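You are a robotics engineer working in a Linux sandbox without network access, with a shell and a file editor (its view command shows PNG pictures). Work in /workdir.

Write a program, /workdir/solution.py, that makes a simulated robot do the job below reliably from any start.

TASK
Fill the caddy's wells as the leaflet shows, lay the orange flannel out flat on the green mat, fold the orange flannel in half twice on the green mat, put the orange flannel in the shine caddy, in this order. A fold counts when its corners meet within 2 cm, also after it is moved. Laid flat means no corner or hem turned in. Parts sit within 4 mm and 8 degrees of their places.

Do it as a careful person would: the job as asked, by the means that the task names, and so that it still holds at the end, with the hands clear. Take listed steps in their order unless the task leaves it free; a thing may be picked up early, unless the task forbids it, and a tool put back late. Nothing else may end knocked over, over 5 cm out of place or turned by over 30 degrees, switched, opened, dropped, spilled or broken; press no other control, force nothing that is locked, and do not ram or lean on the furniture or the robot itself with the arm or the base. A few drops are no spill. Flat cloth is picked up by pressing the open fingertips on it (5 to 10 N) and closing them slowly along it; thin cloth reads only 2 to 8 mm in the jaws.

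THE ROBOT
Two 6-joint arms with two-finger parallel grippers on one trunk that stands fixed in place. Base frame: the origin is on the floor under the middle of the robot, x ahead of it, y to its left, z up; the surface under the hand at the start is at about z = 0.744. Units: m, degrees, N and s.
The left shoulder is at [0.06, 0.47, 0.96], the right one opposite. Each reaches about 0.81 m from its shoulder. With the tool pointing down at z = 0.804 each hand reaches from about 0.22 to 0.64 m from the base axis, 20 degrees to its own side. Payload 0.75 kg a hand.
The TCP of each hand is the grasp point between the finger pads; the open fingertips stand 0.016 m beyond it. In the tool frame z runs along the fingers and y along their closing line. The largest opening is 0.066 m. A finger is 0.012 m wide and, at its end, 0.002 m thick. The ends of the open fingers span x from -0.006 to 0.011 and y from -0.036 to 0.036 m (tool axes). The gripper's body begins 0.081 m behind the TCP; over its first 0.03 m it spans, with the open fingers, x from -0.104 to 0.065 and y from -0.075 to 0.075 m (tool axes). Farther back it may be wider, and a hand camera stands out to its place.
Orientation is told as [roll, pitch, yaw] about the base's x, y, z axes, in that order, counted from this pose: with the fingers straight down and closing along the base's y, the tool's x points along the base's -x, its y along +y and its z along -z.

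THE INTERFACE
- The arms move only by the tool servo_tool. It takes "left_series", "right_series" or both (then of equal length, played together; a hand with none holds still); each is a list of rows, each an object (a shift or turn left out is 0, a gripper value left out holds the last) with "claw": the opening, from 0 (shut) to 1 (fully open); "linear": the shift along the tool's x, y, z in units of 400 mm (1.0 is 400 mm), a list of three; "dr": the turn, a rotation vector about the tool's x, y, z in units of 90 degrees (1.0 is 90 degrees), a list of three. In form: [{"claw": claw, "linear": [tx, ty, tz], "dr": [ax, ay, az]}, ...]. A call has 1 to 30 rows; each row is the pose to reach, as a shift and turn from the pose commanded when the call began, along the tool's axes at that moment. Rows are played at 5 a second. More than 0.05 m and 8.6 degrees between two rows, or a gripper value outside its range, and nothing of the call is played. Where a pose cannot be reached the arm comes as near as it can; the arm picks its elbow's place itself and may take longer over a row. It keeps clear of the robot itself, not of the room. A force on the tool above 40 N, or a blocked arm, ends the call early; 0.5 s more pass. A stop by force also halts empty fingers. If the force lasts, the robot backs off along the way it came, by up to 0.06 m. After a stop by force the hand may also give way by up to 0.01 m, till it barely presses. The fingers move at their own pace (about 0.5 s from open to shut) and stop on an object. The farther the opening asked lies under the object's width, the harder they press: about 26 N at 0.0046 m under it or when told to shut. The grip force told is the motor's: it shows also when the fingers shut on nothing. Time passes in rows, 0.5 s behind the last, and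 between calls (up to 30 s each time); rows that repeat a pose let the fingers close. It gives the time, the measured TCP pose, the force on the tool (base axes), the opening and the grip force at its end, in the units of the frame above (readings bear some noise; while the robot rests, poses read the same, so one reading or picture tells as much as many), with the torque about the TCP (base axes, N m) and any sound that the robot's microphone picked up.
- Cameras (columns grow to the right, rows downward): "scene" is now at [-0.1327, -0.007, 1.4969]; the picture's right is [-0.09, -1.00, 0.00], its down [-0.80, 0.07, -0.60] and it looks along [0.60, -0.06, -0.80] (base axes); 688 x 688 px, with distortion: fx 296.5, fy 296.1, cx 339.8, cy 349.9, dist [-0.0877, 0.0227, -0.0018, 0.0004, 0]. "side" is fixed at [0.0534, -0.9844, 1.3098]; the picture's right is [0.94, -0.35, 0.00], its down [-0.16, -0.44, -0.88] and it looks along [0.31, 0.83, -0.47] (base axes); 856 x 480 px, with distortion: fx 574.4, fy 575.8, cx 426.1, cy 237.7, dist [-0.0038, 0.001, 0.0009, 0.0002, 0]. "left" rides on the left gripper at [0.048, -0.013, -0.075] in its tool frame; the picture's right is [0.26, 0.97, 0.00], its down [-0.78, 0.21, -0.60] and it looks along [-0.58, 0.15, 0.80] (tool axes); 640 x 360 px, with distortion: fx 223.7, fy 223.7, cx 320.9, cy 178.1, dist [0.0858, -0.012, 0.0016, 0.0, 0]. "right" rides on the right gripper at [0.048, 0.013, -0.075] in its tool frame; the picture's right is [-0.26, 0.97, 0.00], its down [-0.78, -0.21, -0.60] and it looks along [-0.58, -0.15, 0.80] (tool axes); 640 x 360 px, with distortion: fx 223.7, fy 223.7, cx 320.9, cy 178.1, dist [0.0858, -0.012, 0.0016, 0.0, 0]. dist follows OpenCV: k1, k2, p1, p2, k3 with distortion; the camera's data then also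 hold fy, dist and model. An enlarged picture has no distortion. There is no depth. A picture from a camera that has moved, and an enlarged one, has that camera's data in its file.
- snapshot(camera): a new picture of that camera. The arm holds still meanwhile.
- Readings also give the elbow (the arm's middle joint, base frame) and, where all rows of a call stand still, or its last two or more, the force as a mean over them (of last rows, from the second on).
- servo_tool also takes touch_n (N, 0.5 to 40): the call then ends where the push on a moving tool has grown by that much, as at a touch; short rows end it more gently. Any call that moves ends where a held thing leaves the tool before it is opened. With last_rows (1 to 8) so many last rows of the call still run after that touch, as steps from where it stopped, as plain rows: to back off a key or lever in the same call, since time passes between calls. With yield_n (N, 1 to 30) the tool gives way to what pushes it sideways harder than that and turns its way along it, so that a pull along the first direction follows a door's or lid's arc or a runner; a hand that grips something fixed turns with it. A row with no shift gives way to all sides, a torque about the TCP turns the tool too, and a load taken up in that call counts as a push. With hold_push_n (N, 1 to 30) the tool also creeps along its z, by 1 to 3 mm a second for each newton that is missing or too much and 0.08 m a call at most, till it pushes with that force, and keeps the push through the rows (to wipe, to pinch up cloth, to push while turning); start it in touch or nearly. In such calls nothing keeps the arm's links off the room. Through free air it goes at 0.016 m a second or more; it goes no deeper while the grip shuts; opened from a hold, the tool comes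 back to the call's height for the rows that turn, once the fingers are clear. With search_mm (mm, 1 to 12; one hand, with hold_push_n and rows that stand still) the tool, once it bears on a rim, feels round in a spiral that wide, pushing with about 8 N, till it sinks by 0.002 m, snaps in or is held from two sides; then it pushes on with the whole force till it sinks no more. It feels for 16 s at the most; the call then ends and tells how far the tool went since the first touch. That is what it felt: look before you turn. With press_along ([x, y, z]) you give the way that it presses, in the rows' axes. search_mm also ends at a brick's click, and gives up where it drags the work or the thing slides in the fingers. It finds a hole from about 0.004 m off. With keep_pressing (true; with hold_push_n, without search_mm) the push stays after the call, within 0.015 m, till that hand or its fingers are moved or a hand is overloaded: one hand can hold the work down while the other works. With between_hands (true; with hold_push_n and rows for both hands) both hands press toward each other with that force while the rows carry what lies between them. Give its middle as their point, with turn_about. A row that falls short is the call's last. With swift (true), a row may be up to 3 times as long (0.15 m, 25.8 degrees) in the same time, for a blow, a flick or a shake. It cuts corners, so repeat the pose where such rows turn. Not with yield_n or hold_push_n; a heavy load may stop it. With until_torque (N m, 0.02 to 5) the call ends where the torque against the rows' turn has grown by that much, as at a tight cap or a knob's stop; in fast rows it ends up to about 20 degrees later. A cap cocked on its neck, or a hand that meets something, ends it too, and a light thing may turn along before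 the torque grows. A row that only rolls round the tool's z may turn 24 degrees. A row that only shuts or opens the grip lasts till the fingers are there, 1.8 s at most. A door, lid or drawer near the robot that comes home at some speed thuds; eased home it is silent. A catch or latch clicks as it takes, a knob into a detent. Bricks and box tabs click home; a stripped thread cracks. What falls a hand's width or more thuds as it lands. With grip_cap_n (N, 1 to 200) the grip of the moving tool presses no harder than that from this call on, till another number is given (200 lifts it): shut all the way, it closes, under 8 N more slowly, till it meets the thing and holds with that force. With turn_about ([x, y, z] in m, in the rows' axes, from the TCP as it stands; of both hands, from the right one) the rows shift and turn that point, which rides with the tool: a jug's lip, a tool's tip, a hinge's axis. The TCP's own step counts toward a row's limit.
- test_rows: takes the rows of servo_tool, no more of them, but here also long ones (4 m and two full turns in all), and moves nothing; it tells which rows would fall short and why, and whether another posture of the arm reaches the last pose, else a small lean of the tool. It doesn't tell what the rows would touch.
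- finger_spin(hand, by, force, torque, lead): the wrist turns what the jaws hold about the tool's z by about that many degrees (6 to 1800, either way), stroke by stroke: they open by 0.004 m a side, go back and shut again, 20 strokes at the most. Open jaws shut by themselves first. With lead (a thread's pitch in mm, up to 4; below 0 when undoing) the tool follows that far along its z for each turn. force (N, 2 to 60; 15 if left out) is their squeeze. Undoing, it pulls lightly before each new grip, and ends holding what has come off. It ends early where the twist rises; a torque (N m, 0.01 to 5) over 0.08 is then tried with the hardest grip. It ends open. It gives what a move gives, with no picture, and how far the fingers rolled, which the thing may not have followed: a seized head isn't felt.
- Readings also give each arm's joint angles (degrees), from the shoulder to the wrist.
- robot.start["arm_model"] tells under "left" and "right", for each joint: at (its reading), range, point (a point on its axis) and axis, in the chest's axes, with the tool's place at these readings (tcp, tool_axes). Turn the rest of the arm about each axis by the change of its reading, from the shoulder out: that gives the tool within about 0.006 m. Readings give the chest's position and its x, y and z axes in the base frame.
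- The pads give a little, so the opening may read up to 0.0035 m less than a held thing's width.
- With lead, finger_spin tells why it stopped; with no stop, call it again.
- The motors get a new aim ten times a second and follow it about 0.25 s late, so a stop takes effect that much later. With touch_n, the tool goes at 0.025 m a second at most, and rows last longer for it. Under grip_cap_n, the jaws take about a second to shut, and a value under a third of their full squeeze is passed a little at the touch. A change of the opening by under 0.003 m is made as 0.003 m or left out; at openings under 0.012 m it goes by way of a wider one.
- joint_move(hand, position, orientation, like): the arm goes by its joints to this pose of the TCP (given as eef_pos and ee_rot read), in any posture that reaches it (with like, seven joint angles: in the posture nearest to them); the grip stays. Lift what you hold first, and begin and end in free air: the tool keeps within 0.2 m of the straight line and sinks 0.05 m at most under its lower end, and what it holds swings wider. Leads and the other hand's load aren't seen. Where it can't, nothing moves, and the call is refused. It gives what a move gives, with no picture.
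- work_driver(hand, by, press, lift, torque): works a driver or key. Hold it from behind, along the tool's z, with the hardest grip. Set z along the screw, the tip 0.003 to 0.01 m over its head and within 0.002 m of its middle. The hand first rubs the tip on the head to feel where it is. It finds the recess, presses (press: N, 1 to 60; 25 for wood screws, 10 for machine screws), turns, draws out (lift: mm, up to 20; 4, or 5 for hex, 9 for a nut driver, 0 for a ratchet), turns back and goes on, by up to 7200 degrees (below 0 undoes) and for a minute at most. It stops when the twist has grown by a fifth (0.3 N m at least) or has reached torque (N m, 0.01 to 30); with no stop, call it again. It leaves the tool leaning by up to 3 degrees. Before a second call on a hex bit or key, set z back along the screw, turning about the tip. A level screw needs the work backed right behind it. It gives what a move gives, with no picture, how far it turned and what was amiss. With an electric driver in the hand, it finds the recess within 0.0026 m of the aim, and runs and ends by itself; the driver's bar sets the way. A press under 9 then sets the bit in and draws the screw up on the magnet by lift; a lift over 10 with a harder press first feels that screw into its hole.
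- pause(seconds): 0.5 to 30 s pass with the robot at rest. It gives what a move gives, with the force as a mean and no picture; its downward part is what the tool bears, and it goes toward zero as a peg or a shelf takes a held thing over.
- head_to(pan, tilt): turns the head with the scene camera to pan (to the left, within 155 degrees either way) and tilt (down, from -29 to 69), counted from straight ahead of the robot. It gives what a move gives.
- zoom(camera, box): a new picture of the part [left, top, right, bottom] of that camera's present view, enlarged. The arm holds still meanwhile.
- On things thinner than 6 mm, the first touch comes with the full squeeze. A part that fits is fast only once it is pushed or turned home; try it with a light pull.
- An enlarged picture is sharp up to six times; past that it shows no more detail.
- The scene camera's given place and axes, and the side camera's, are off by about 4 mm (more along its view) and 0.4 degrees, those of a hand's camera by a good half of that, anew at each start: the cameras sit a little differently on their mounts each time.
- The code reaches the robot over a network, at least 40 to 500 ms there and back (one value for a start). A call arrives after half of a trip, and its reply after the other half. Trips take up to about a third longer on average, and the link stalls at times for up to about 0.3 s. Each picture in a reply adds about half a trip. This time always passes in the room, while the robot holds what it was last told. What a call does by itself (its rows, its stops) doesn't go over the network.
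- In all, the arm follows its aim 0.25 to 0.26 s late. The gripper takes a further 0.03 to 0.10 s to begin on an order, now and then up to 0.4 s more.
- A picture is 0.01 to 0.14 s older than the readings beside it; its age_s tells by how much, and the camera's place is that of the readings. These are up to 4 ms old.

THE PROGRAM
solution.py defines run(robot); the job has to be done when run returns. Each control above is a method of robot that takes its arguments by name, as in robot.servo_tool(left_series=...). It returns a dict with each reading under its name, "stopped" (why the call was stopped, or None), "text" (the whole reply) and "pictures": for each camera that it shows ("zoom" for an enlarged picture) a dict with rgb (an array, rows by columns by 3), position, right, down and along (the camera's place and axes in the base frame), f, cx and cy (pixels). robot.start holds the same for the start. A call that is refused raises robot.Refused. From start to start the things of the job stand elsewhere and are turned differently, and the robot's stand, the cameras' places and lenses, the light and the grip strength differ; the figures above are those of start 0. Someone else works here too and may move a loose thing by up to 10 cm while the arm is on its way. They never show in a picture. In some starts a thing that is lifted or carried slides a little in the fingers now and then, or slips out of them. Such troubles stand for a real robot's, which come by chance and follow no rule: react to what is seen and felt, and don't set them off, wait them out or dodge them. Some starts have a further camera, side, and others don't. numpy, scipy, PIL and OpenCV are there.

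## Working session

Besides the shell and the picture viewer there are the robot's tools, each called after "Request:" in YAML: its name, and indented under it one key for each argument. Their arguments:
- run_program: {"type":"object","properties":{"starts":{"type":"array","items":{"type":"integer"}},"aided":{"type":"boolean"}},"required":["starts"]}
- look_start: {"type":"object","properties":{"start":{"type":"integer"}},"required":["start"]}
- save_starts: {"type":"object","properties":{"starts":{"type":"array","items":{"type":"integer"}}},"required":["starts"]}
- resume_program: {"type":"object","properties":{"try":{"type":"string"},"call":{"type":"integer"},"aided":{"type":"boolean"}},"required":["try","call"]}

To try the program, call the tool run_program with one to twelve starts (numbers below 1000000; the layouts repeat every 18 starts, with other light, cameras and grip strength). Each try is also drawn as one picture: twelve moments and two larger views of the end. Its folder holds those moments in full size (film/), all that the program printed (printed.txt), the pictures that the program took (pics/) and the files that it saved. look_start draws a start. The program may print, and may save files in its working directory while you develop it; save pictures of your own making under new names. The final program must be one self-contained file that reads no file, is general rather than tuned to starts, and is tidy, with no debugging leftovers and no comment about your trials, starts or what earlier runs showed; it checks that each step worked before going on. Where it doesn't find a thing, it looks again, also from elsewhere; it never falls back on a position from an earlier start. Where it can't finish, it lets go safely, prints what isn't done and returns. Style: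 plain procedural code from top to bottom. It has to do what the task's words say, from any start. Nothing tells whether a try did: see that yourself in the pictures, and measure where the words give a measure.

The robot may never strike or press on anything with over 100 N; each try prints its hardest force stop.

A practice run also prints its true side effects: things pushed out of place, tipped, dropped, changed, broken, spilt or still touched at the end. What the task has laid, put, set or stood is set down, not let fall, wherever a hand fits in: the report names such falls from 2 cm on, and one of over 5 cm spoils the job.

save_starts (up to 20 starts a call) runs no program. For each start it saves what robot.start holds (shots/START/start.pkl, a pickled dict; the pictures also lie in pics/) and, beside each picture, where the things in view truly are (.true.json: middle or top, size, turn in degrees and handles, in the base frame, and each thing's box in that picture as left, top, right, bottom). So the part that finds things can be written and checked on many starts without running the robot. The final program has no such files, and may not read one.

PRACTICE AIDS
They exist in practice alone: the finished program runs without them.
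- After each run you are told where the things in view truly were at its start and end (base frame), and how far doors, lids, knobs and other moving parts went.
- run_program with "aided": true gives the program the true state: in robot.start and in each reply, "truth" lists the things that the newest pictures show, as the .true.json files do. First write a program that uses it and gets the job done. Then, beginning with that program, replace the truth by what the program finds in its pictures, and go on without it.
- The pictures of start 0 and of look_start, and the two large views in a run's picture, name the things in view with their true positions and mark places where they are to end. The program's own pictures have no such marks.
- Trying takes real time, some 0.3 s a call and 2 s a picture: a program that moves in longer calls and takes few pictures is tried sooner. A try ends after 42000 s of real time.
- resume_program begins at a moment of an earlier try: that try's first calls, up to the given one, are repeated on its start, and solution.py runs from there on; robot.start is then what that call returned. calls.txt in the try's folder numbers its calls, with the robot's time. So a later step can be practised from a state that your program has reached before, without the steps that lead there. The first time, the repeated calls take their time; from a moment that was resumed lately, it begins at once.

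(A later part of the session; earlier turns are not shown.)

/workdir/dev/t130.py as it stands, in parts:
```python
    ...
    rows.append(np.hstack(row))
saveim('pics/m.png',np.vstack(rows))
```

```bash
cd /workdir && cp solution.py dev/final_122.py && cat dev/60_fold.py dev/70_stow.py
```

```text
# ---------------------------------------------------------------- folding

# The way of the hands over the fold: reach beyond it and height, as shares of the cloth between it and the jaws.
FOLD_PATH = np.array([(-0.69, 0.55), (-0.32, 0.81), (0.05, 0.85), (0.42, 0.67), (0.69, 0.39), (0.88, 0.2), (1.0, 0.13)])
PEEL = 0.008  # how much higher and further they go with two layers
FINE_CELL = 0.0004


def look_beyond(start, near, far, width):
    """An enlarged view of the bench between two reaches beyond a frame, and that region's low and high corner."""
    middle = from_frame(start, [(near + far) / 2, 0.0, 0.0])
    region = corners_of(np.r_[middle[:2], start[2]], ((far - near) / 2, width / 2), CLOTH_Z)
    return scene_zoom(region), region.min(0), region.max(0)


def on_mat(point, half):
    """The place nearest to a point where a cloth, this long and wide from its middle, lies on the mat."""
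    room = MAT_HALF - np.r_[half, 0.0]
    return from_frame(state["mat"], np.clip(to_frame(state["mat"], point), 0.012 - room, room - (0.001, 0.01, 0.0)))[:2]


def draw_taut(flannel, hold):
    """Pulls the flannel toward the robot by the held hem. Gives the frame midway between the hands."""
    aside = on_mat(flannel["middle"], flannel["sides"][1:3] / 2)[1]
    start = np.array([min(0.275, state["mat"][0] - 0.087), aside, state["mat"][2]])
    carry_hem(start, [(0.025, 0.022), (0.0, 0.022)], hold, 0.01)
    settle(HANDS, 0.002, 1)
    return start


def fold_line(start, span, doubled):
    """The point of the taut flannel's middle stripe that lies beyond the left hand, and the bearing to fold it along.

    That is square to the stripe. The doubled flannel is folded along its length, so that its open corners meet."""
    flannel = map_flannel(*look_beyond(start, 0.07, 0.28, span + 0.11))
    VIEWS[-1][1]["tag"] = "look taut"; cloth("taut")
    if flannel is None:
        raise Trouble("the held flannel was not seen")
    flannel["middle"] = from_frame(start, [FLANNEL / 2 - HEM, 0.0, CLOTH_Z])
    bearings = [start[2] + np.radians(about + np.arange(-12, 12, 0.25)) for about in (0, 90)]
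    across, along = (middle_line(flannel, fan)[0] for fan in bearings)
    point = tips_of("left")[:2] - across[:2] * (across @ at_height(tips_of("left"), 1.0))
    log("FOLD LINE", point, "across %.1f along %.1f" % (math.degrees(bearing(across)), math.degrees(bearing(along)) - 90))
    return at_height(point, MAT_Z), bearing(along) - math.pi / 2 if doubled else bearing(across)


def layer_left(start, span):
    """Whether some of the flannel stayed on the mat where the hands have lifted its hem."""
    view, low, high = look_beyond(start, -0.045, 0.005, span + 0.08)
    VIEWS[-1][1]["tag"] = "look lifted"; cloth("lifted")
    area = opened(tints_at(view, level_grid(low, high, CELL, CLOTH_Z))[0] > 0.6, 3).sum() * CELL ** 2
    log("LEFT %.0f" % (1e6 * area))
    return area > 0.0005


def fold_path(ends, lengths, yaw, pitch, peel):
    """Poses of the hands on their way over the fold to two ends. With a peel, they go higher and roll the fold on."""
    peels = peel * np.interp(FOLD_PATH[:, 1], (FOLD_PATH[-1, 1], FOLD_PATH[:, 1].max()), (0, 1))
    ahead = heading(yaw)
    return [hem_poses(ends + np.outer(lengths, (reach - 1) * ahead + height * UP) + more * (ahead + UP), yaw, pitch)
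            for (reach, height), more in zip(FOLD_PATH, peels)]


def shortfall(view, frame):
    """By how much the held corners will fall short of the far ones, as their stripe and that far edge show."""
    grid = level_grid((-0.075, -0.05), (0.06, -0.02), CELL, CLOTH_Z)
    warmth, redness, _ = tints_at(view, from_frame(frame, grid))
    reaches, is_cloth = grid[:, 0, 0], warmth > 0.5
    if is_cloth.mean() < 0.3:
        return 0.0
    bare = opened(~is_cloth, 5) & (reaches > 0.004)[:, None] | (reaches > 0.055)[:, None]
    edge = np.median(reaches[bare.argmax(0)])
    contrast = line_contrast(stripes_in(warmth, redness, is_cloth).T)[:, reaches[7:-7] < -0.018]
    stripe = np.median([reaches[7 + part.mean(0).argmax()] for part in np.array_split(contrast, 3)])
    return edge - stripe - 0.07


def sidestep(view, frame):
    """How far to the left the held corners have to go, so that the stripe that runs over the fold lies on itself."""
    grid = level_grid((-0.075, -0.07), (0.04, -0.002), CELL, CLOTH_Z + 0.004)
    warmth, redness, _ = tints_at(view, from_frame(frame, grid))
    is_cloth = warmth > 0.5
    if is_cloth.mean() < 0.3:
        return 0.0
    contrast = line_contrast(stripes_in(warmth, redness, is_cloth) * is_cloth) * is_cloth[:, 7:-7]
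    profiles = np.array([contrast[rows].sum(0) / max(is_cloth[rows].sum(0).max(), 5)
                         for rows in (slice(0, 25), slice(35, 60), slice(85, 115))])
    clear = profiles.max(1) > 0.035
    behind, held, lying = np.where(clear, grid[0, 7 + profiles.argmax(1), 1], -0.058)  # there the picture ends
    return 0.8 * (lying - held + 1.5 * (behind - held) + 0.0045) * clear[:2].all()


def lay_on_corners(ends, lengths, yaw, pitch):
    """Takes the held hem over the fold again till the left hand's camera shows it over the far one.

    Just pulling it there would drag the whole flannel."""
    peel = PEEL
    for tolerance in (0.0045, 0.005, 0.006, 0.008):
        view, frame = hand_view("left"), np.r_[tips_of("left")[:2], yaw]
        VIEWS[-1][1]["tag"] = "s laid"; cloth("laid")
        short = np.clip(shortfall(view, frame), -0.02, np.clip(leaflet_room(ends[0]) - 0.018, 0.0, 0.015))
        aside = np.clip(sidestep(view, frame), -0.012, 0.012)
        log("MISFIT short %.1f aside %.1f" % (1000 * short, 1000 * aside))
        if max(abs(short), abs(aside)) < tolerance:
            return
        pivot, angle = ends[0] - lengths[0] * heading(yaw), aside / lengths[0]
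        ends = pivot + (ends - pivot) @ turn(UP * angle).T + short * heading(yaw)
        yaw, peel = yaw + angle / 2, np.clip(peel + 1.5 * short, -0.015, 0.035)
        path = fold_path(ends, lengths, yaw, pitch, peel)
        follow_both(path[-2:1:-1] + path[3:], 0.015)
        settle(HANDS, 0.0015, 2)


def fold(flannel, gaps, pitch, doubled):
    """Both hands pinch the near hem, these gaps from its ends, and carry it onto the far one.

    Each goes to its mirror image beyond the fold: the cloth doesn't shear, so any other way would skew the fold."""
    spots = near_spots(flannel, gaps)
    span = line_of(spots["left"][0], spots["right"][0])[2]
    grips = (hem_grips(spots, pitch, roll=3.5 * doubled, depth=depth) for depth in np.arange(0.01, 0.026, 0.003))
    poses = next(filter(None, grips), None)
    if poses is None:
        raise Trouble("the flannel's hem is out of reach")
    if not pinch_hem(poses, spots):
        return
    start = draw_taut(flannel, (span, pitch))
    point, yaw = fold_line(start, span, doubled)
    tips = np.array([at_height(tips_of(hand), MAT_Z) for hand in HANDS])
    lengths = np.clip((point - tips) @ heading(yaw), 0.075, 0.13)
    log("LENGTHS", np.round(1000 * lengths))
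    ends = tips + np.outer(2 * lengths + 0.005 * doubled, heading(yaw))
    path = fold_path(ends, lengths, yaw, pitch, PEEL * doubled)
    follow_both(path[:1], 0.015)
    if doubled and layer_left(start, span) or not holding(HANDS):
        carry_hem(start, [(0.0, 0.022), (-0.01, 0.012)], (span, pitch), 0.015)
    else:
        follow_both(path[1:], 0.015)
        settle(HANDS, 0.0015, 2)
        if doubled:
            lay_on_corners(ends, lengths, yaw, pitch)
        peek(HANDS, "laid")
    let_go(HANDS)


def first_fold(flannel):
    fold(flannel, (0.016, 0.016), FACE_TO_FACE, False)


def second_fold(flannel):
    """The left hand keeps so near the closed edge that it stands on both layers, whichever of them is the wider."""
    fold(flannel, (flannel["sides"][2] - 0.111, 0.014), BACK_TO_BACK, True)


def corner_ways(flannel, number):
    """The ways along both sides from a corner of the box."""
    return np.array([level(flannel["box"][(number + k) % 4] - flannel["box"][number]) for k in (1, -1)])


def stripe_misses(flannel, number, parts):
    """How much too far from a corner of the box the top layer's stripes run, along each side, in so many parts."""
    corner, ways = flannel["box"][number], corner_ways(flannel, number)
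    lines = corner + np.array([[0.115 * ways[1], 0.025 * ways[1]], [0.025 * ways[0], 0.115 * ways[0]]])
    return np.array([stripe_depths(flannel, start, end, parts, 0.042) for start, end in lines]) - FIRST_STRIPE


def top_corner(flannel, number, height):
    """Where a corner of the top layer belongs, at a height over the mat, as its stripes tell."""
    point = flannel["box"][number] + (stripe_misses(flannel, number, 1)[:, 0] + 0.004) @ corner_ways(flannel, number)
    return point + height * (state["lens"]["position"] - point) / (state["lens"]["position"] - point)[2]


def corner_spot(flannel, number, height, way):
    """The spot at a top corner's end of the hem that lies across the side to the next corner (way 1) or last (-1)."""
    inward, along = corner_ways(flannel, number)[::way]
    return top_corner(flannel, number, height) + 0.013 * along, inward


def stroke_strip(flannel):
    stroke_hem(top_corner(flannel, FAR_LEFT, 0.003), top_corner(flannel, FAR_RIGHT, 0.003), FACE_TO_FACE)


def crimp_strip(flannel):
    """Only the corner that will lie inside. The other is taken better while it is a little raised."""
    crimp(*corner_spot(flannel, FAR_RIGHT, 0.003, -1))


def turn_strip(flannel):
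    """Presses both hands on the doubled flannel and turns it, so that its closed edge lies on the right."""
    end = np.r_[on_mat([0.425, 0.0, 0.0], (FLANNEL / 2, FLANNEL / 4)), state["mat"][2] + math.pi / 2 + 0.06]
    path = [side_by_side({hand: (from_frame(frame, [-0.01, 0.1 * SIDE[hand], MAT_Z + 0.004]), frame[2],
                                 8 * outward(hand, np.r_[frame[:2], 0.0])) for hand in HANDS})
            for frame in np.linspace(flannel["frame"], end, 9)]
    approach(path[0])
    go(path[0], 0.03 * UP, step=0.02, jaws=0.0)
    press(path[0], 4.0)
    follow_both(path[1:], 0.008)
    rise(HANDS, 0.06 * UP)


def stroke_packet(flannel):
    stroke_hem(top_corner(flannel, FAR_LEFT, 0.007), top_corner(flannel, FAR_RIGHT, 0.007), BACK_TO_BACK)


def turn_packet(flannel):
    """Presses both fingertips on the twice folded flannel, draws it near and turns its open corner toward the robot."""
    start, end = flannel["box"].mean(0), np.r_[on_mat([0.38, -0.08, 0.0], (0.095, 0.095)), CLOTH_Z]
    facing = bearing(outward("right", start)) - 0.25
    path = [pressing("right", start + math.sin(angle) * (end - start), facing + angle)
            for angle in np.linspace(0, math.pi / 2, 9)]
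    if None in path:
        raise Trouble("the folded flannel is out of reach")
    approach({"right": path[0]})
    go({"right": path[0]}, 0.03 * UP, step=0.02, jaws=FULL_OPENING)
    press({"right": path[0]}, 4.0)
    follow({"right": path[1:]}, step=0.008)
    state["open corner"] = heading(0.7 * math.pi)
    rise(["right"], 0.06 * UP)


def crimp_packet(flannel):
    crimp(*corner_spot(flannel, open_corner(flannel), 0.007, 1))


def open_corner(flannel):
    """The number of the corner of the box where the flannel's own corners meet."""
    return np.argmax(flannel["box"] @ state["open corner"])


def has_shape(flannel, share, width, length):
    """Whether the flannel covers this share of its area, in a rectangle of about this size."""
    return (abs(flannel["area"] / FLANNEL ** 2 - share - 0.025) < 0.05 and flannel["gaps"].max() < 0.028
            and np.abs(flannel["sides"] - [width, length] * 2 - 0.004).max() < 0.028)


def lies_on_mat(flannel):
    return overhang(flannel["box"]) < 0.025


def shade_slopes(flannel, number, low, high):
    """A fine grid so far along both sides from a corner of the box, and how steeply the shade changes along each."""
    points = flannel["box"][number] + level_grid(low, high, FINE_CELL, 0.0)[..., :2] @ corner_ways(flannel, number)
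    shade = sample(log_colours(flannel["view"], 0.5)[..., :2].mean(-1), project(flannel["view"], points))
    return points, np.abs(np.gradient(cv2.GaussianBlur(shade, (0, 0), 1.0)))


def corner_spread(flannel, number):
    """How far apart the layers' corners show at a corner of the box. The top layer is the innermost smooth patch."""
    points, slopes = shade_slopes(flannel, number, (-0.016, -0.016), (0.05, 0.05))
    slopes, ways, inner = np.hypot(*slopes), corner_ways(flannel, number), np.s_[100:, 100:]
    smooth = (slopes < 2.5 * np.median(slopes[inner])) & (mapped(flannel, "mask", points) > 0.5)
    top = max(patches(opened(smooth, 9), 50), key=lambda patch: patch[inner].sum(), default=None)
    if top is None:
        return FLANNEL
    tips = np.array([places[np.argmin(places @ (heading(math.radians(angle))[:2] @ ways))] for places, angles in
                     ((points[top], [45]), (flannel["outline"], [20, 45, 70])) for angle in angles])
    return np.linalg.norm(tips[:, None] - tips, axis=2).max()


def has_flap(flannel):
    """Whether an edge runs slantwise over the top of the twice folded flannel."""
    slopes = shade_slopes(flannel, FAR_LEFT, (0.022, 0.022), flannel["sides"][1::-1] - 0.022)[1]
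    return np.sum(slopes.min(0) > 0.02) * FINE_CELL ** 2 > 0.00015


def corner_meets(flannel, number, spread):
    """Whether the top layer's stripes put its corner over the outermost one, and all show within this spread."""
    misses = np.median(stripe_misses(flannel, number, 3), 1)
    log("MEETS", number, np.round(1000 * misses), "gap %.0f spread %.1f" % (1000 * flannel["gaps"][number], 1000 * corner_spread(flannel, number)))
    return (max(np.linalg.norm(misses), flannel["gaps"][number]) < 0.017 + state["leeway"]
            and corner_spread(flannel, number) < spread + state["leeway"])


def is_doubled(flannel):
    return has_shape(flannel, 0.5, FLANNEL, FLANNEL / 2) and lies_on_mat(flannel)


def hems_meet(flannel):
    """The left corner is left raised, and so it shows farther off than it is."""
    return is_doubled(flannel) and corner_meets(flannel, FAR_LEFT, 0.035) and corner_meets(flannel, FAR_RIGHT, 0.018)


def is_lengthwise(flannel):
    return has_shape(flannel, 0.5, FLANNEL / 2, FLANNEL) and lies_on_mat(flannel)


def is_quartered(flannel):
    return has_shape(flannel, 0.25, FLANNEL / 2, FLANNEL / 2)


def corners_meet(flannel):
    return (is_quartered(flannel) and lies_on_mat(flannel) and corner_meets(flannel, open_corner(flannel), 0.016)
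            and flannel["sides"].max() < FLANNEL / 2 + 0.021 and not has_flap(flannel))


# ---------------------------------------------------------------- putting the flannel in the caddy

TRAY_MIDDLE = np.array([0.04, 0.0, 0.0])  # in the caddy's frame
TRAY_HALF = np.array([0.0975, 0.115])
# The way of the closed corner over the tray's left wall: left of the tray's middle, height over its floor, and turn.
STOW_PATH = ((0.2, 0.023, -0.2), (0.15, 0.05, -0.4), (0.08, 0.05, -0.6), (0.0, 0.05, -0.6), (-0.05, 0.03, -0.6),
             (-0.07, 0.008, -0.6))


def stow(flannel):
    """The right hand pinches the closed corner, which keeps the layers together, and draws it into the tray."""
    find_caddy([])
    corner = flannel["box"][open_corner(flannel) - 2]
    inward = level(flannel["box"].mean(0) - corner)
    pose = pressing("right", corner + 0.017 * inward, bearing(np.cross(inward, UP)), 0, 3.0 * inward)
    if pose is None:
        raise Trouble("the folded flannel is out of reach")
    approach({"right": pose})
    if not pinch({"right": pose}, {"right": 0.023 * inward}, 0.05, 9.0, 0.012 * UP):
        return
    log("THICK %.4f" % thickness("right")); cloth("up")
    start = to_frame(state["caddy"], held_point("right")) - TRAY_MIDDLE
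    stages = [stage for stage in STOW_PATH[:-1] if stage[0] < start[1]] + [STOW_PATH[-1]]
    follow({"right": [carrying("right", from_frame(state["caddy"], TRAY_MIDDLE + [0.016, left, TRAY_Z + height]),
                               state["caddy"][2] + math.pi / 4 + angle) for left, height, angle in stages]}, step=0.012)
    cloth("laid")
    state["open corner"] = heading(math.pi / 2)
    set_jaws({"right": 0.03}, 4)
    go(goals(["right"]), 0.09 * UP, step=0.015)


def is_stowed(flannel):
    inside = np.abs(to_frame(state["caddy"], flannel["box"]) - TRAY_MIDDLE)[:, :2] < TRAY_HALF + (0.025, 0.008)
    return is_quartered(flannel) and inside.all() and corner_meets(flannel, open_corner(flannel), 0.023)
```

```bash
cd /workdir; ls runs/122_start57 runs/122_start57/pics | tail -30; cat dev/dbg.py dev/e61.py; wc dev/_cache.py
```

```text
515_left.json
515_left.png
521_scene.json
521_scene.png
522_zoom.json
522_zoom.png
537_scene.json
537_scene.png
538_zoom.json
538_zoom.png
549_scene.json
549_scene.png
550_zoom.json
550_zoom.png
566_scene.json
566_scene.png
567_zoom.json
567_zoom.png
568_scene.json
568_scene.png
569_zoom.json
569_zoom.png
587_scene.json
587_scene.png
588_zoom.json
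588_zoom.png
589_scene.json
589_scene.png
590_zoom.json
590_zoom.png


import pickle, time, copy, base64, zlib
CALLS = []
VIEWS = []
MARKS = {}
BASE = [0]
_command = command
def command(name, **arguments):
    try:
        reply = _command(name, **arguments)
    except state["robot"].Refused as e:
        log("REFUSED", name, str(e)[:200]); raise
    if reply.get("truth"):
        state.setdefault("truth", {}).update({t["name"]: t for t in reply["truth"]})
    CALLS.append((name, arguments, {k: v for k, v in reply.items() if k not in ("pictures",)}))
    if reply.get("stopped"): log("STOPPED", name, str(reply["stopped"])[:150])
    for m in re.findall(r"\w+ hand out of reach.*", reply.get("text", "")): log("SHORT", m[:5], m[55:160])
    return reply
def _keep(f):
    def g(*a, **k):
        v = f(*a, **k); VIEWS.append((len(CALLS), dict({k: x for k, x in v.items() if k != "rgb"}, truth=dict(state.get("truth", {}))))); return v
    return g
hand_view, scene_zoom, scene_view = _keep(hand_view), _keep(scene_zoom), _keep(scene_view)
def log(*a):
    with np.printoptions(precision=4, suppress=True, linewidth=250), open("log.txt", "a") as f:
        print(BASE[0] + len(CALLS), "t%.0f" % state["readings"]["clock"], *a, file=f)
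def thing(name):
    return state.get("truth", {}).get(name) or [t for t in state["robot"].start["truth"] if t["name"] == name][0]
def show(hand, tag=""):
    p, R = hand_pose(hand); g, G = state["goal"][hand]; r = state["readings"]
    log(tag, hand, p, "miss", np.round((p - g) * 1000, 1), np.round(np.degrees(turn_between(G, R)), 1), "F", r[hand + "_wrist_force"], "w", r[hand + "_grip_width"], r[hand + "_finger_force"])
def _plain():
    s = {k: v for k, v in state.items() if k not in ("robot", "lens", "readings")}
    s["lens"] = dict({k: v for k, v in state["lens"].items() if k not in ("rgb", "colours")}, shape=state["lens"]["rgb"].shape)
    s["readings"] = {k: v for k, v in state["readings"].items() if k not in ("pictures", "text", "truth")}
    return copy.deepcopy(s)
def mark(name):
    MARKS[name] = (BASE[0] + len(CALLS), _plain()); log("MARK", name); dump()
def restore(robot):
    ms = pickle.loads(zlib.decompress(base64.b64decode(SAVED)))
    n, s = min(ms if isinstance(ms, list) else [ms], key=lambda m: abs(m[1]["readings"]["clock"] - robot.start["clock"]) + np.abs(np.subtract(m[1]["readings"]["left_eef_pos"], robot.start["left_eef_pos"])).sum() * 1000)
    BASE[0] = n; state["push"] = {h: 0.0 for h in HANDS}; state["astray"] = set(); state.update(s); state["robot"] = robot
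    state["lens"]["rgb"] = np.zeros(state["lens"]["shape"], np.uint8)
    log("RESTORED", robot.start.get("clock"))
def dump():
    pickle.dump((CALLS, VIEWS, _plain()), open("log.pkl", "wb")); pickle.dump(MARKS, open("marks.pkl", "wb"))
def guarded(f):
    def run(robot):
        try:
            f(robot)
        except Exception:
            import traceback
            log(traceback.format_exc()); print(traceback.format_exc().splitlines()[-1][-80:])
        dump()
    return run
def prepare(robot):
    begin(robot)
    key = tuple(round(float(v), 2) for v in (state["lens"]["f"], state["lens"]["cx"]))
    known = [v for k, v in pickle.loads(zlib.decompress(base64.b64decode(CACHE))).items() if k[-2:] == key]
    park(HANDS)
    if known:
        state.update(known[0])
        for hand in HANDS: state["goal"][hand] = hand_pose(hand)
        log("cached calibration")
    else:
        survey()
        for hand in HANDS:
            calibrate(hand); park([hand])
        mark("calibrated")
def cloth(tag=""):
    t = thing("orange flannel"); c = np.array(t["own_corners"])
    log("CLOTH", tag, t["lies_open"], t["own_corners"], "top", t["top_z"], "sides", np.linalg.norm(c - np.roll(c, 1, 0), axis=1))
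    return c + np.r_[state["mat"][:2] - thing("green mat")["top"][:2], 0]
def cloth_now():
    return np.array(thing("orange flannel")["own_corners"])
def look(tag, centre=None, r=0.22):
    m = state["mat"] if centre is None else centre
    scene_zoom(corners_of([m[0], m[1], 0], (r, r), MAT_Z if centre is None else centre[2]))
    return cloth(tag)
STYLE = {"rounds": 12, "tries": 1, "jaws": 0.05, "grip": 0.075, "bias": 0.004}
PEEK = set()
def pairs(c): return np.round(1000 * np.sort([np.linalg.norm(a - b) for i, a in enumerate(c) for b in c[:i]]))
def seen(tag):
    f = look_at_flannel(); VIEWS[-1][1]["tag"] = tag
    c = cloth("%s A %.3f S %s G %s N %.0f %s" % (tag, f["area"] / FLANNEL ** 2, np.round(f["sides"] * 1000), np.round(f["gaps"] * 1000), 1000 * near_hem(f, state["mat"][2])[2], state["why"]))
    mark(tag + "." * sum(k.rstrip(".") == tag for k in MARKS))
    if "fold" in tag or "carried" in tag or "missed" in tag: log("PAIRS", pairs(c))
    return f, c
def peek(hands, tag):
    for hand in hands:
        if tag in ("push", "shut", "up", "laid", "opened", "swept"):
            r = state["readings"]; g = state["goal"][hand]
            log("  ", tag, hand, tips_of(hand), "miss", np.round((hand_pose(hand)[0] - g[0]) * 1000, 1), "lean %.0f" % math.degrees(math.acos(min(-g[1][2, 2], 1))), "Fz", r[hand + "_wrist_force"][2], "w", r[hand + "_grip_width"], r[hand + "_finger_force"])
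        if tag in PEEK and tag not in ("hang", "laid", "opened"): hand_view(hand, None if tag == "top" else (140, 30, 500, 270)); VIEWS[-1][1]["tag"] = "s " + tag + " " + hand
    if tag in ("down", "opened") and "both" in PEEK:
        state["lens"] = state["lens"]; scene_zoom(corners_of([0.38, 0, 0], (0.01, 0.01), MAT_Z)); cloth(tag)
    if tag in PEEK and tag in ("hang", "laid", "opened"):
        m = np.mean([tips_of(h) for h in hands], 0); m[2] = (m[2] + MAT_Z) / 2
        scene_zoom(corners_of([m[0], m[1], 0], (0.2 if tag == "hang" else 0.12,) * 2, m[2])); VIEWS[-1][1]["tag"] = "look " + tag; cloth(tag)
def snap(hand, tag):
    hand_view(hand, (140, 30, 500, 270)); VIEWS[-1][1]["tag"] = "s " + tag
    c = cloth_now(); log("SNAP %-8s" % tag, "w %.0f" % (1000 * opening(hand)), "tips", np.round(1000 * (tips_of(hand) - np.r_[state["mat"][:2] - thing("green mat")["top"][:2], MAT_Z])), *[np.round(1000 * (p - [0, 0, MAT_Z])).astype(int) for p in c], pairs(c)[-1])


run = guarded(work)
    2     3 13793 dev/_cache.py
```

```bash
cd /workdir && cat > dev/t140.py <<'EOF'
import sys,glob,cv2,numpy as np,re
# t140.py run starts... : last zooms
run=sys.argv[1]; n=int(sys.argv[2]); size=int(sys.argv[3]); rows=[]
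for s in sys.argv[4:]:
    fs=sorted(glob.glob(f'runs/{run}_start{s}/pics/*_zoom.png'),key=lambda f:int(re.findall(r'(\d+)_zoom',f)[0]))
    fs=fs[-n:]
    ims=[]
    for f in fs:
        im=cv2.resize(cv2.imread(f),(size,size),interpolation=cv2.INTER_AREA)
        cv2.putText(im,s+' '+f.split('/')[-1][:-9],(3,14),0,0.5,(255,255,255),1); ims.append(im)
    rows.append(np.hstack(ims))
cv2.imwrite('pics/m.png',np.vstack(rows))
EOF
python3 dev/t140.py 122 7 270 49 50 53 54 57
```

```text
(no output)
```

View /workdir/pics/m.png

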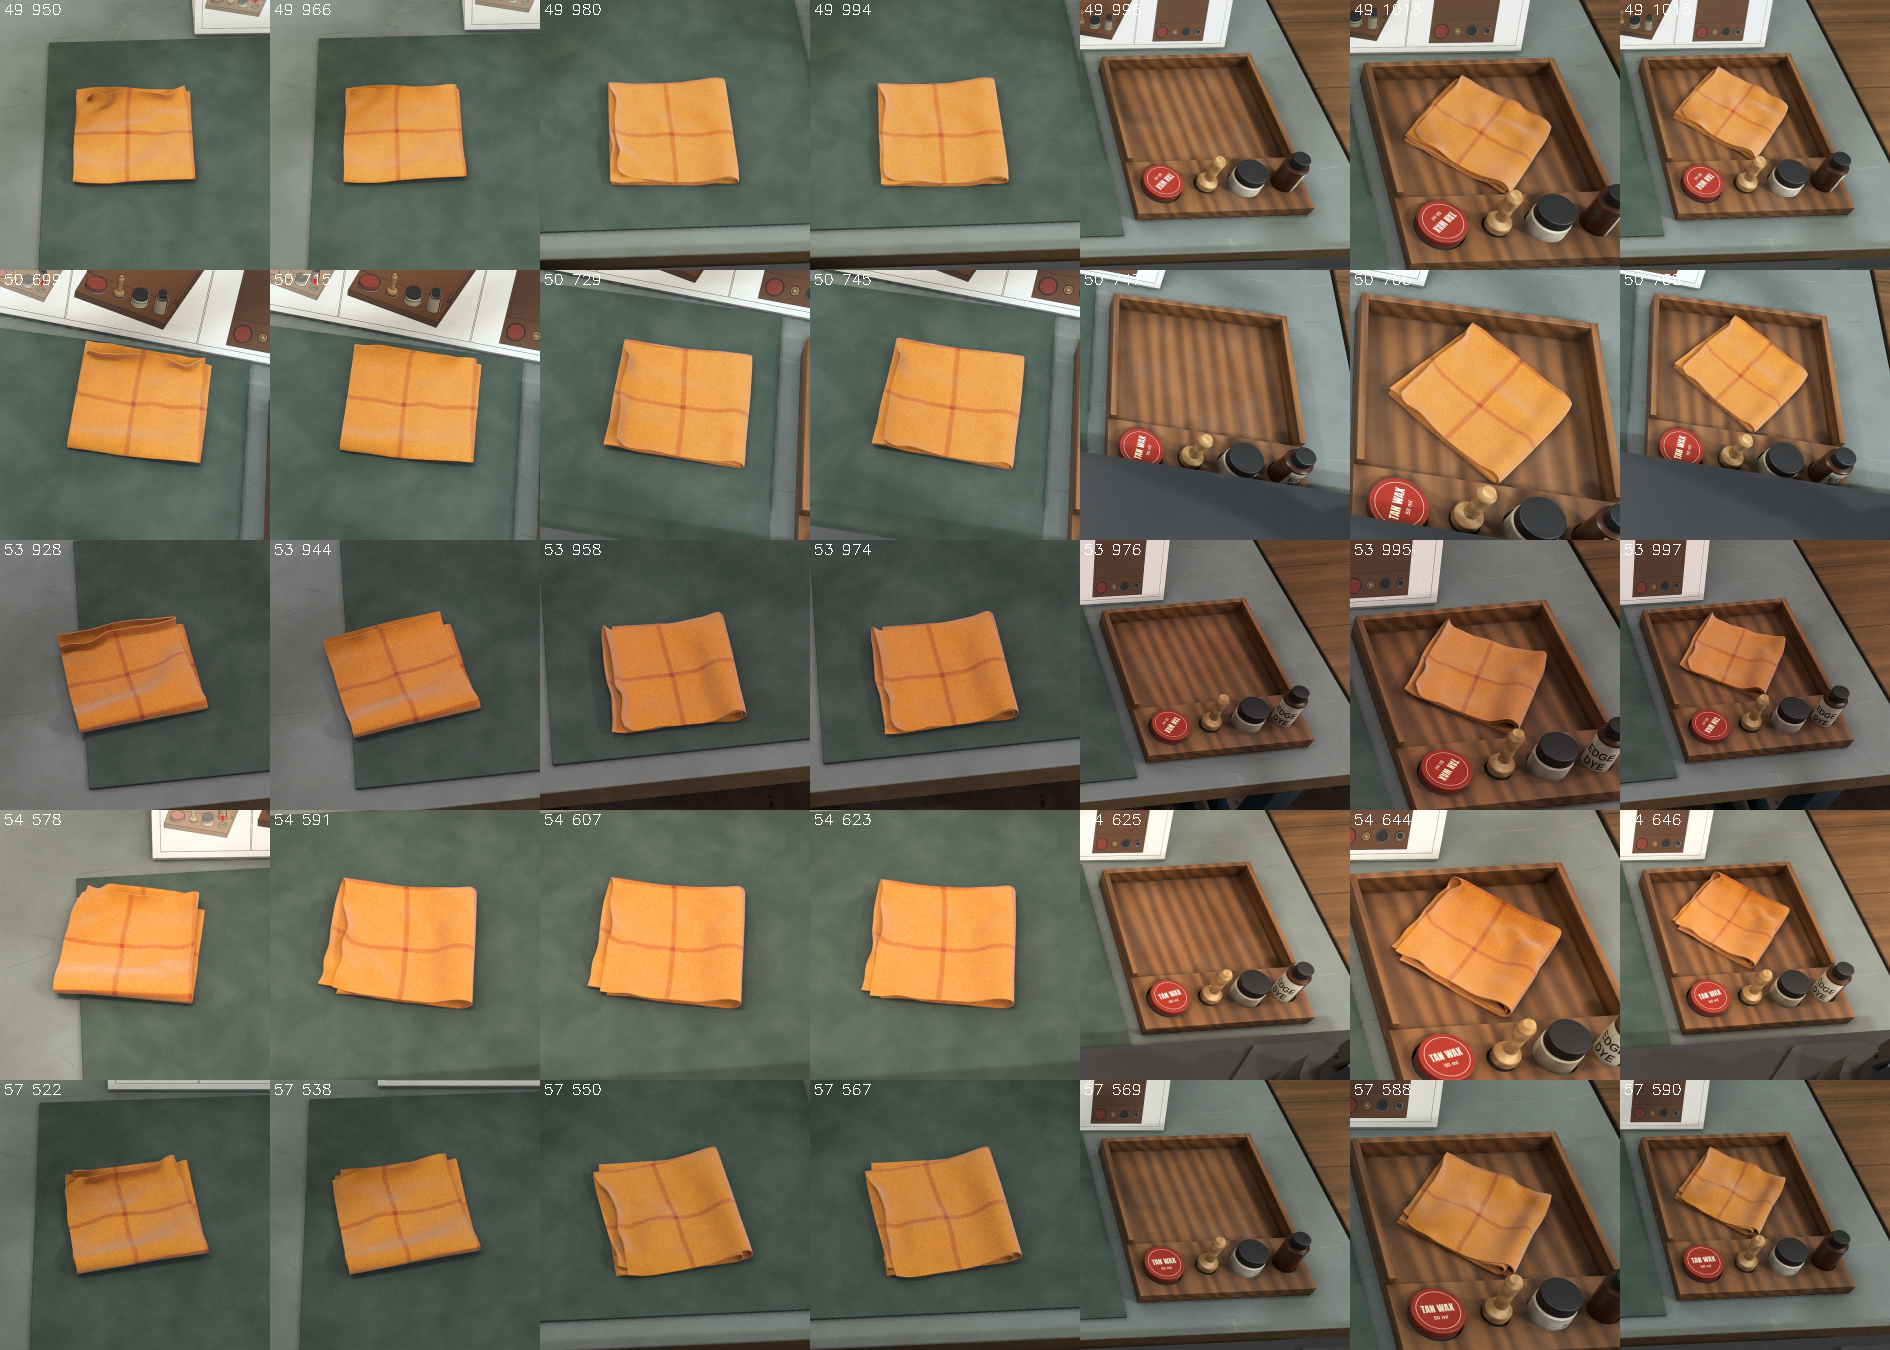

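```bash
cd /workdir && cat > dev/t141.py <<'EOF'
import sys,glob,cv2,numpy as np,re
run=sys.argv[1]; cols=[]
for s in sys.argv[2:]:
    fs=sorted(glob.glob(f'runs/{run}_start{s}/pics/*_zoom.png'),key=lambda f:int(re.findall(r'(\d+)_zoom',f)[0]))
    ims=[]
    for f,d in ((fs[-4],(-1,1)),(fs[-2],(-1,0.1))):
        im=cv2.imread(f); x=im.astype(float)
        m=((x[...,2]>1.15*x[...,1])&(x[...,2]>np.percentile(x[...,2],85)*0.9)&(x[...,2]>1.8*x[...,0])).astype(np.uint8)
        m=cv2.morphologyEx(m,cv2.MORPH_OPEN,np.ones((9,9)))
        n,l,st,_=cv2.connectedComponentsWithStats(m); k=1+st[1:,4].argmax(); ys,xs=np.nonzero(l==k)
        i=np.argmax(d[0]*xs+d[1]*ys); cx,cy=xs[i]+30,ys[i]-int(20*d[1])
        c=cv2.getRectSubPix(im,(130,130),(float(cx),float(cy))); c=cv2.resize(c,(340,340),interpolation=cv2.INTER_CUBIC)
        cv2.putText(c,s+' '+f.split('/')[-1][:-9],(3,14),0,0.5,(255,255,255),1); ims.append(c)
    cols.append(np.vstack(ims))
while len(cols)%6: cols.append(cols[0]*0)
cv2.imwrite('pics/m.png',np.vstack([np.hstack(cols[i:i+6]) for i in range(0,len(cols),6)]))
EOF
python3 dev/t141.py 122 49 50 53 54 57 51 52 55 56 58 59
```

```text
(no output)
```

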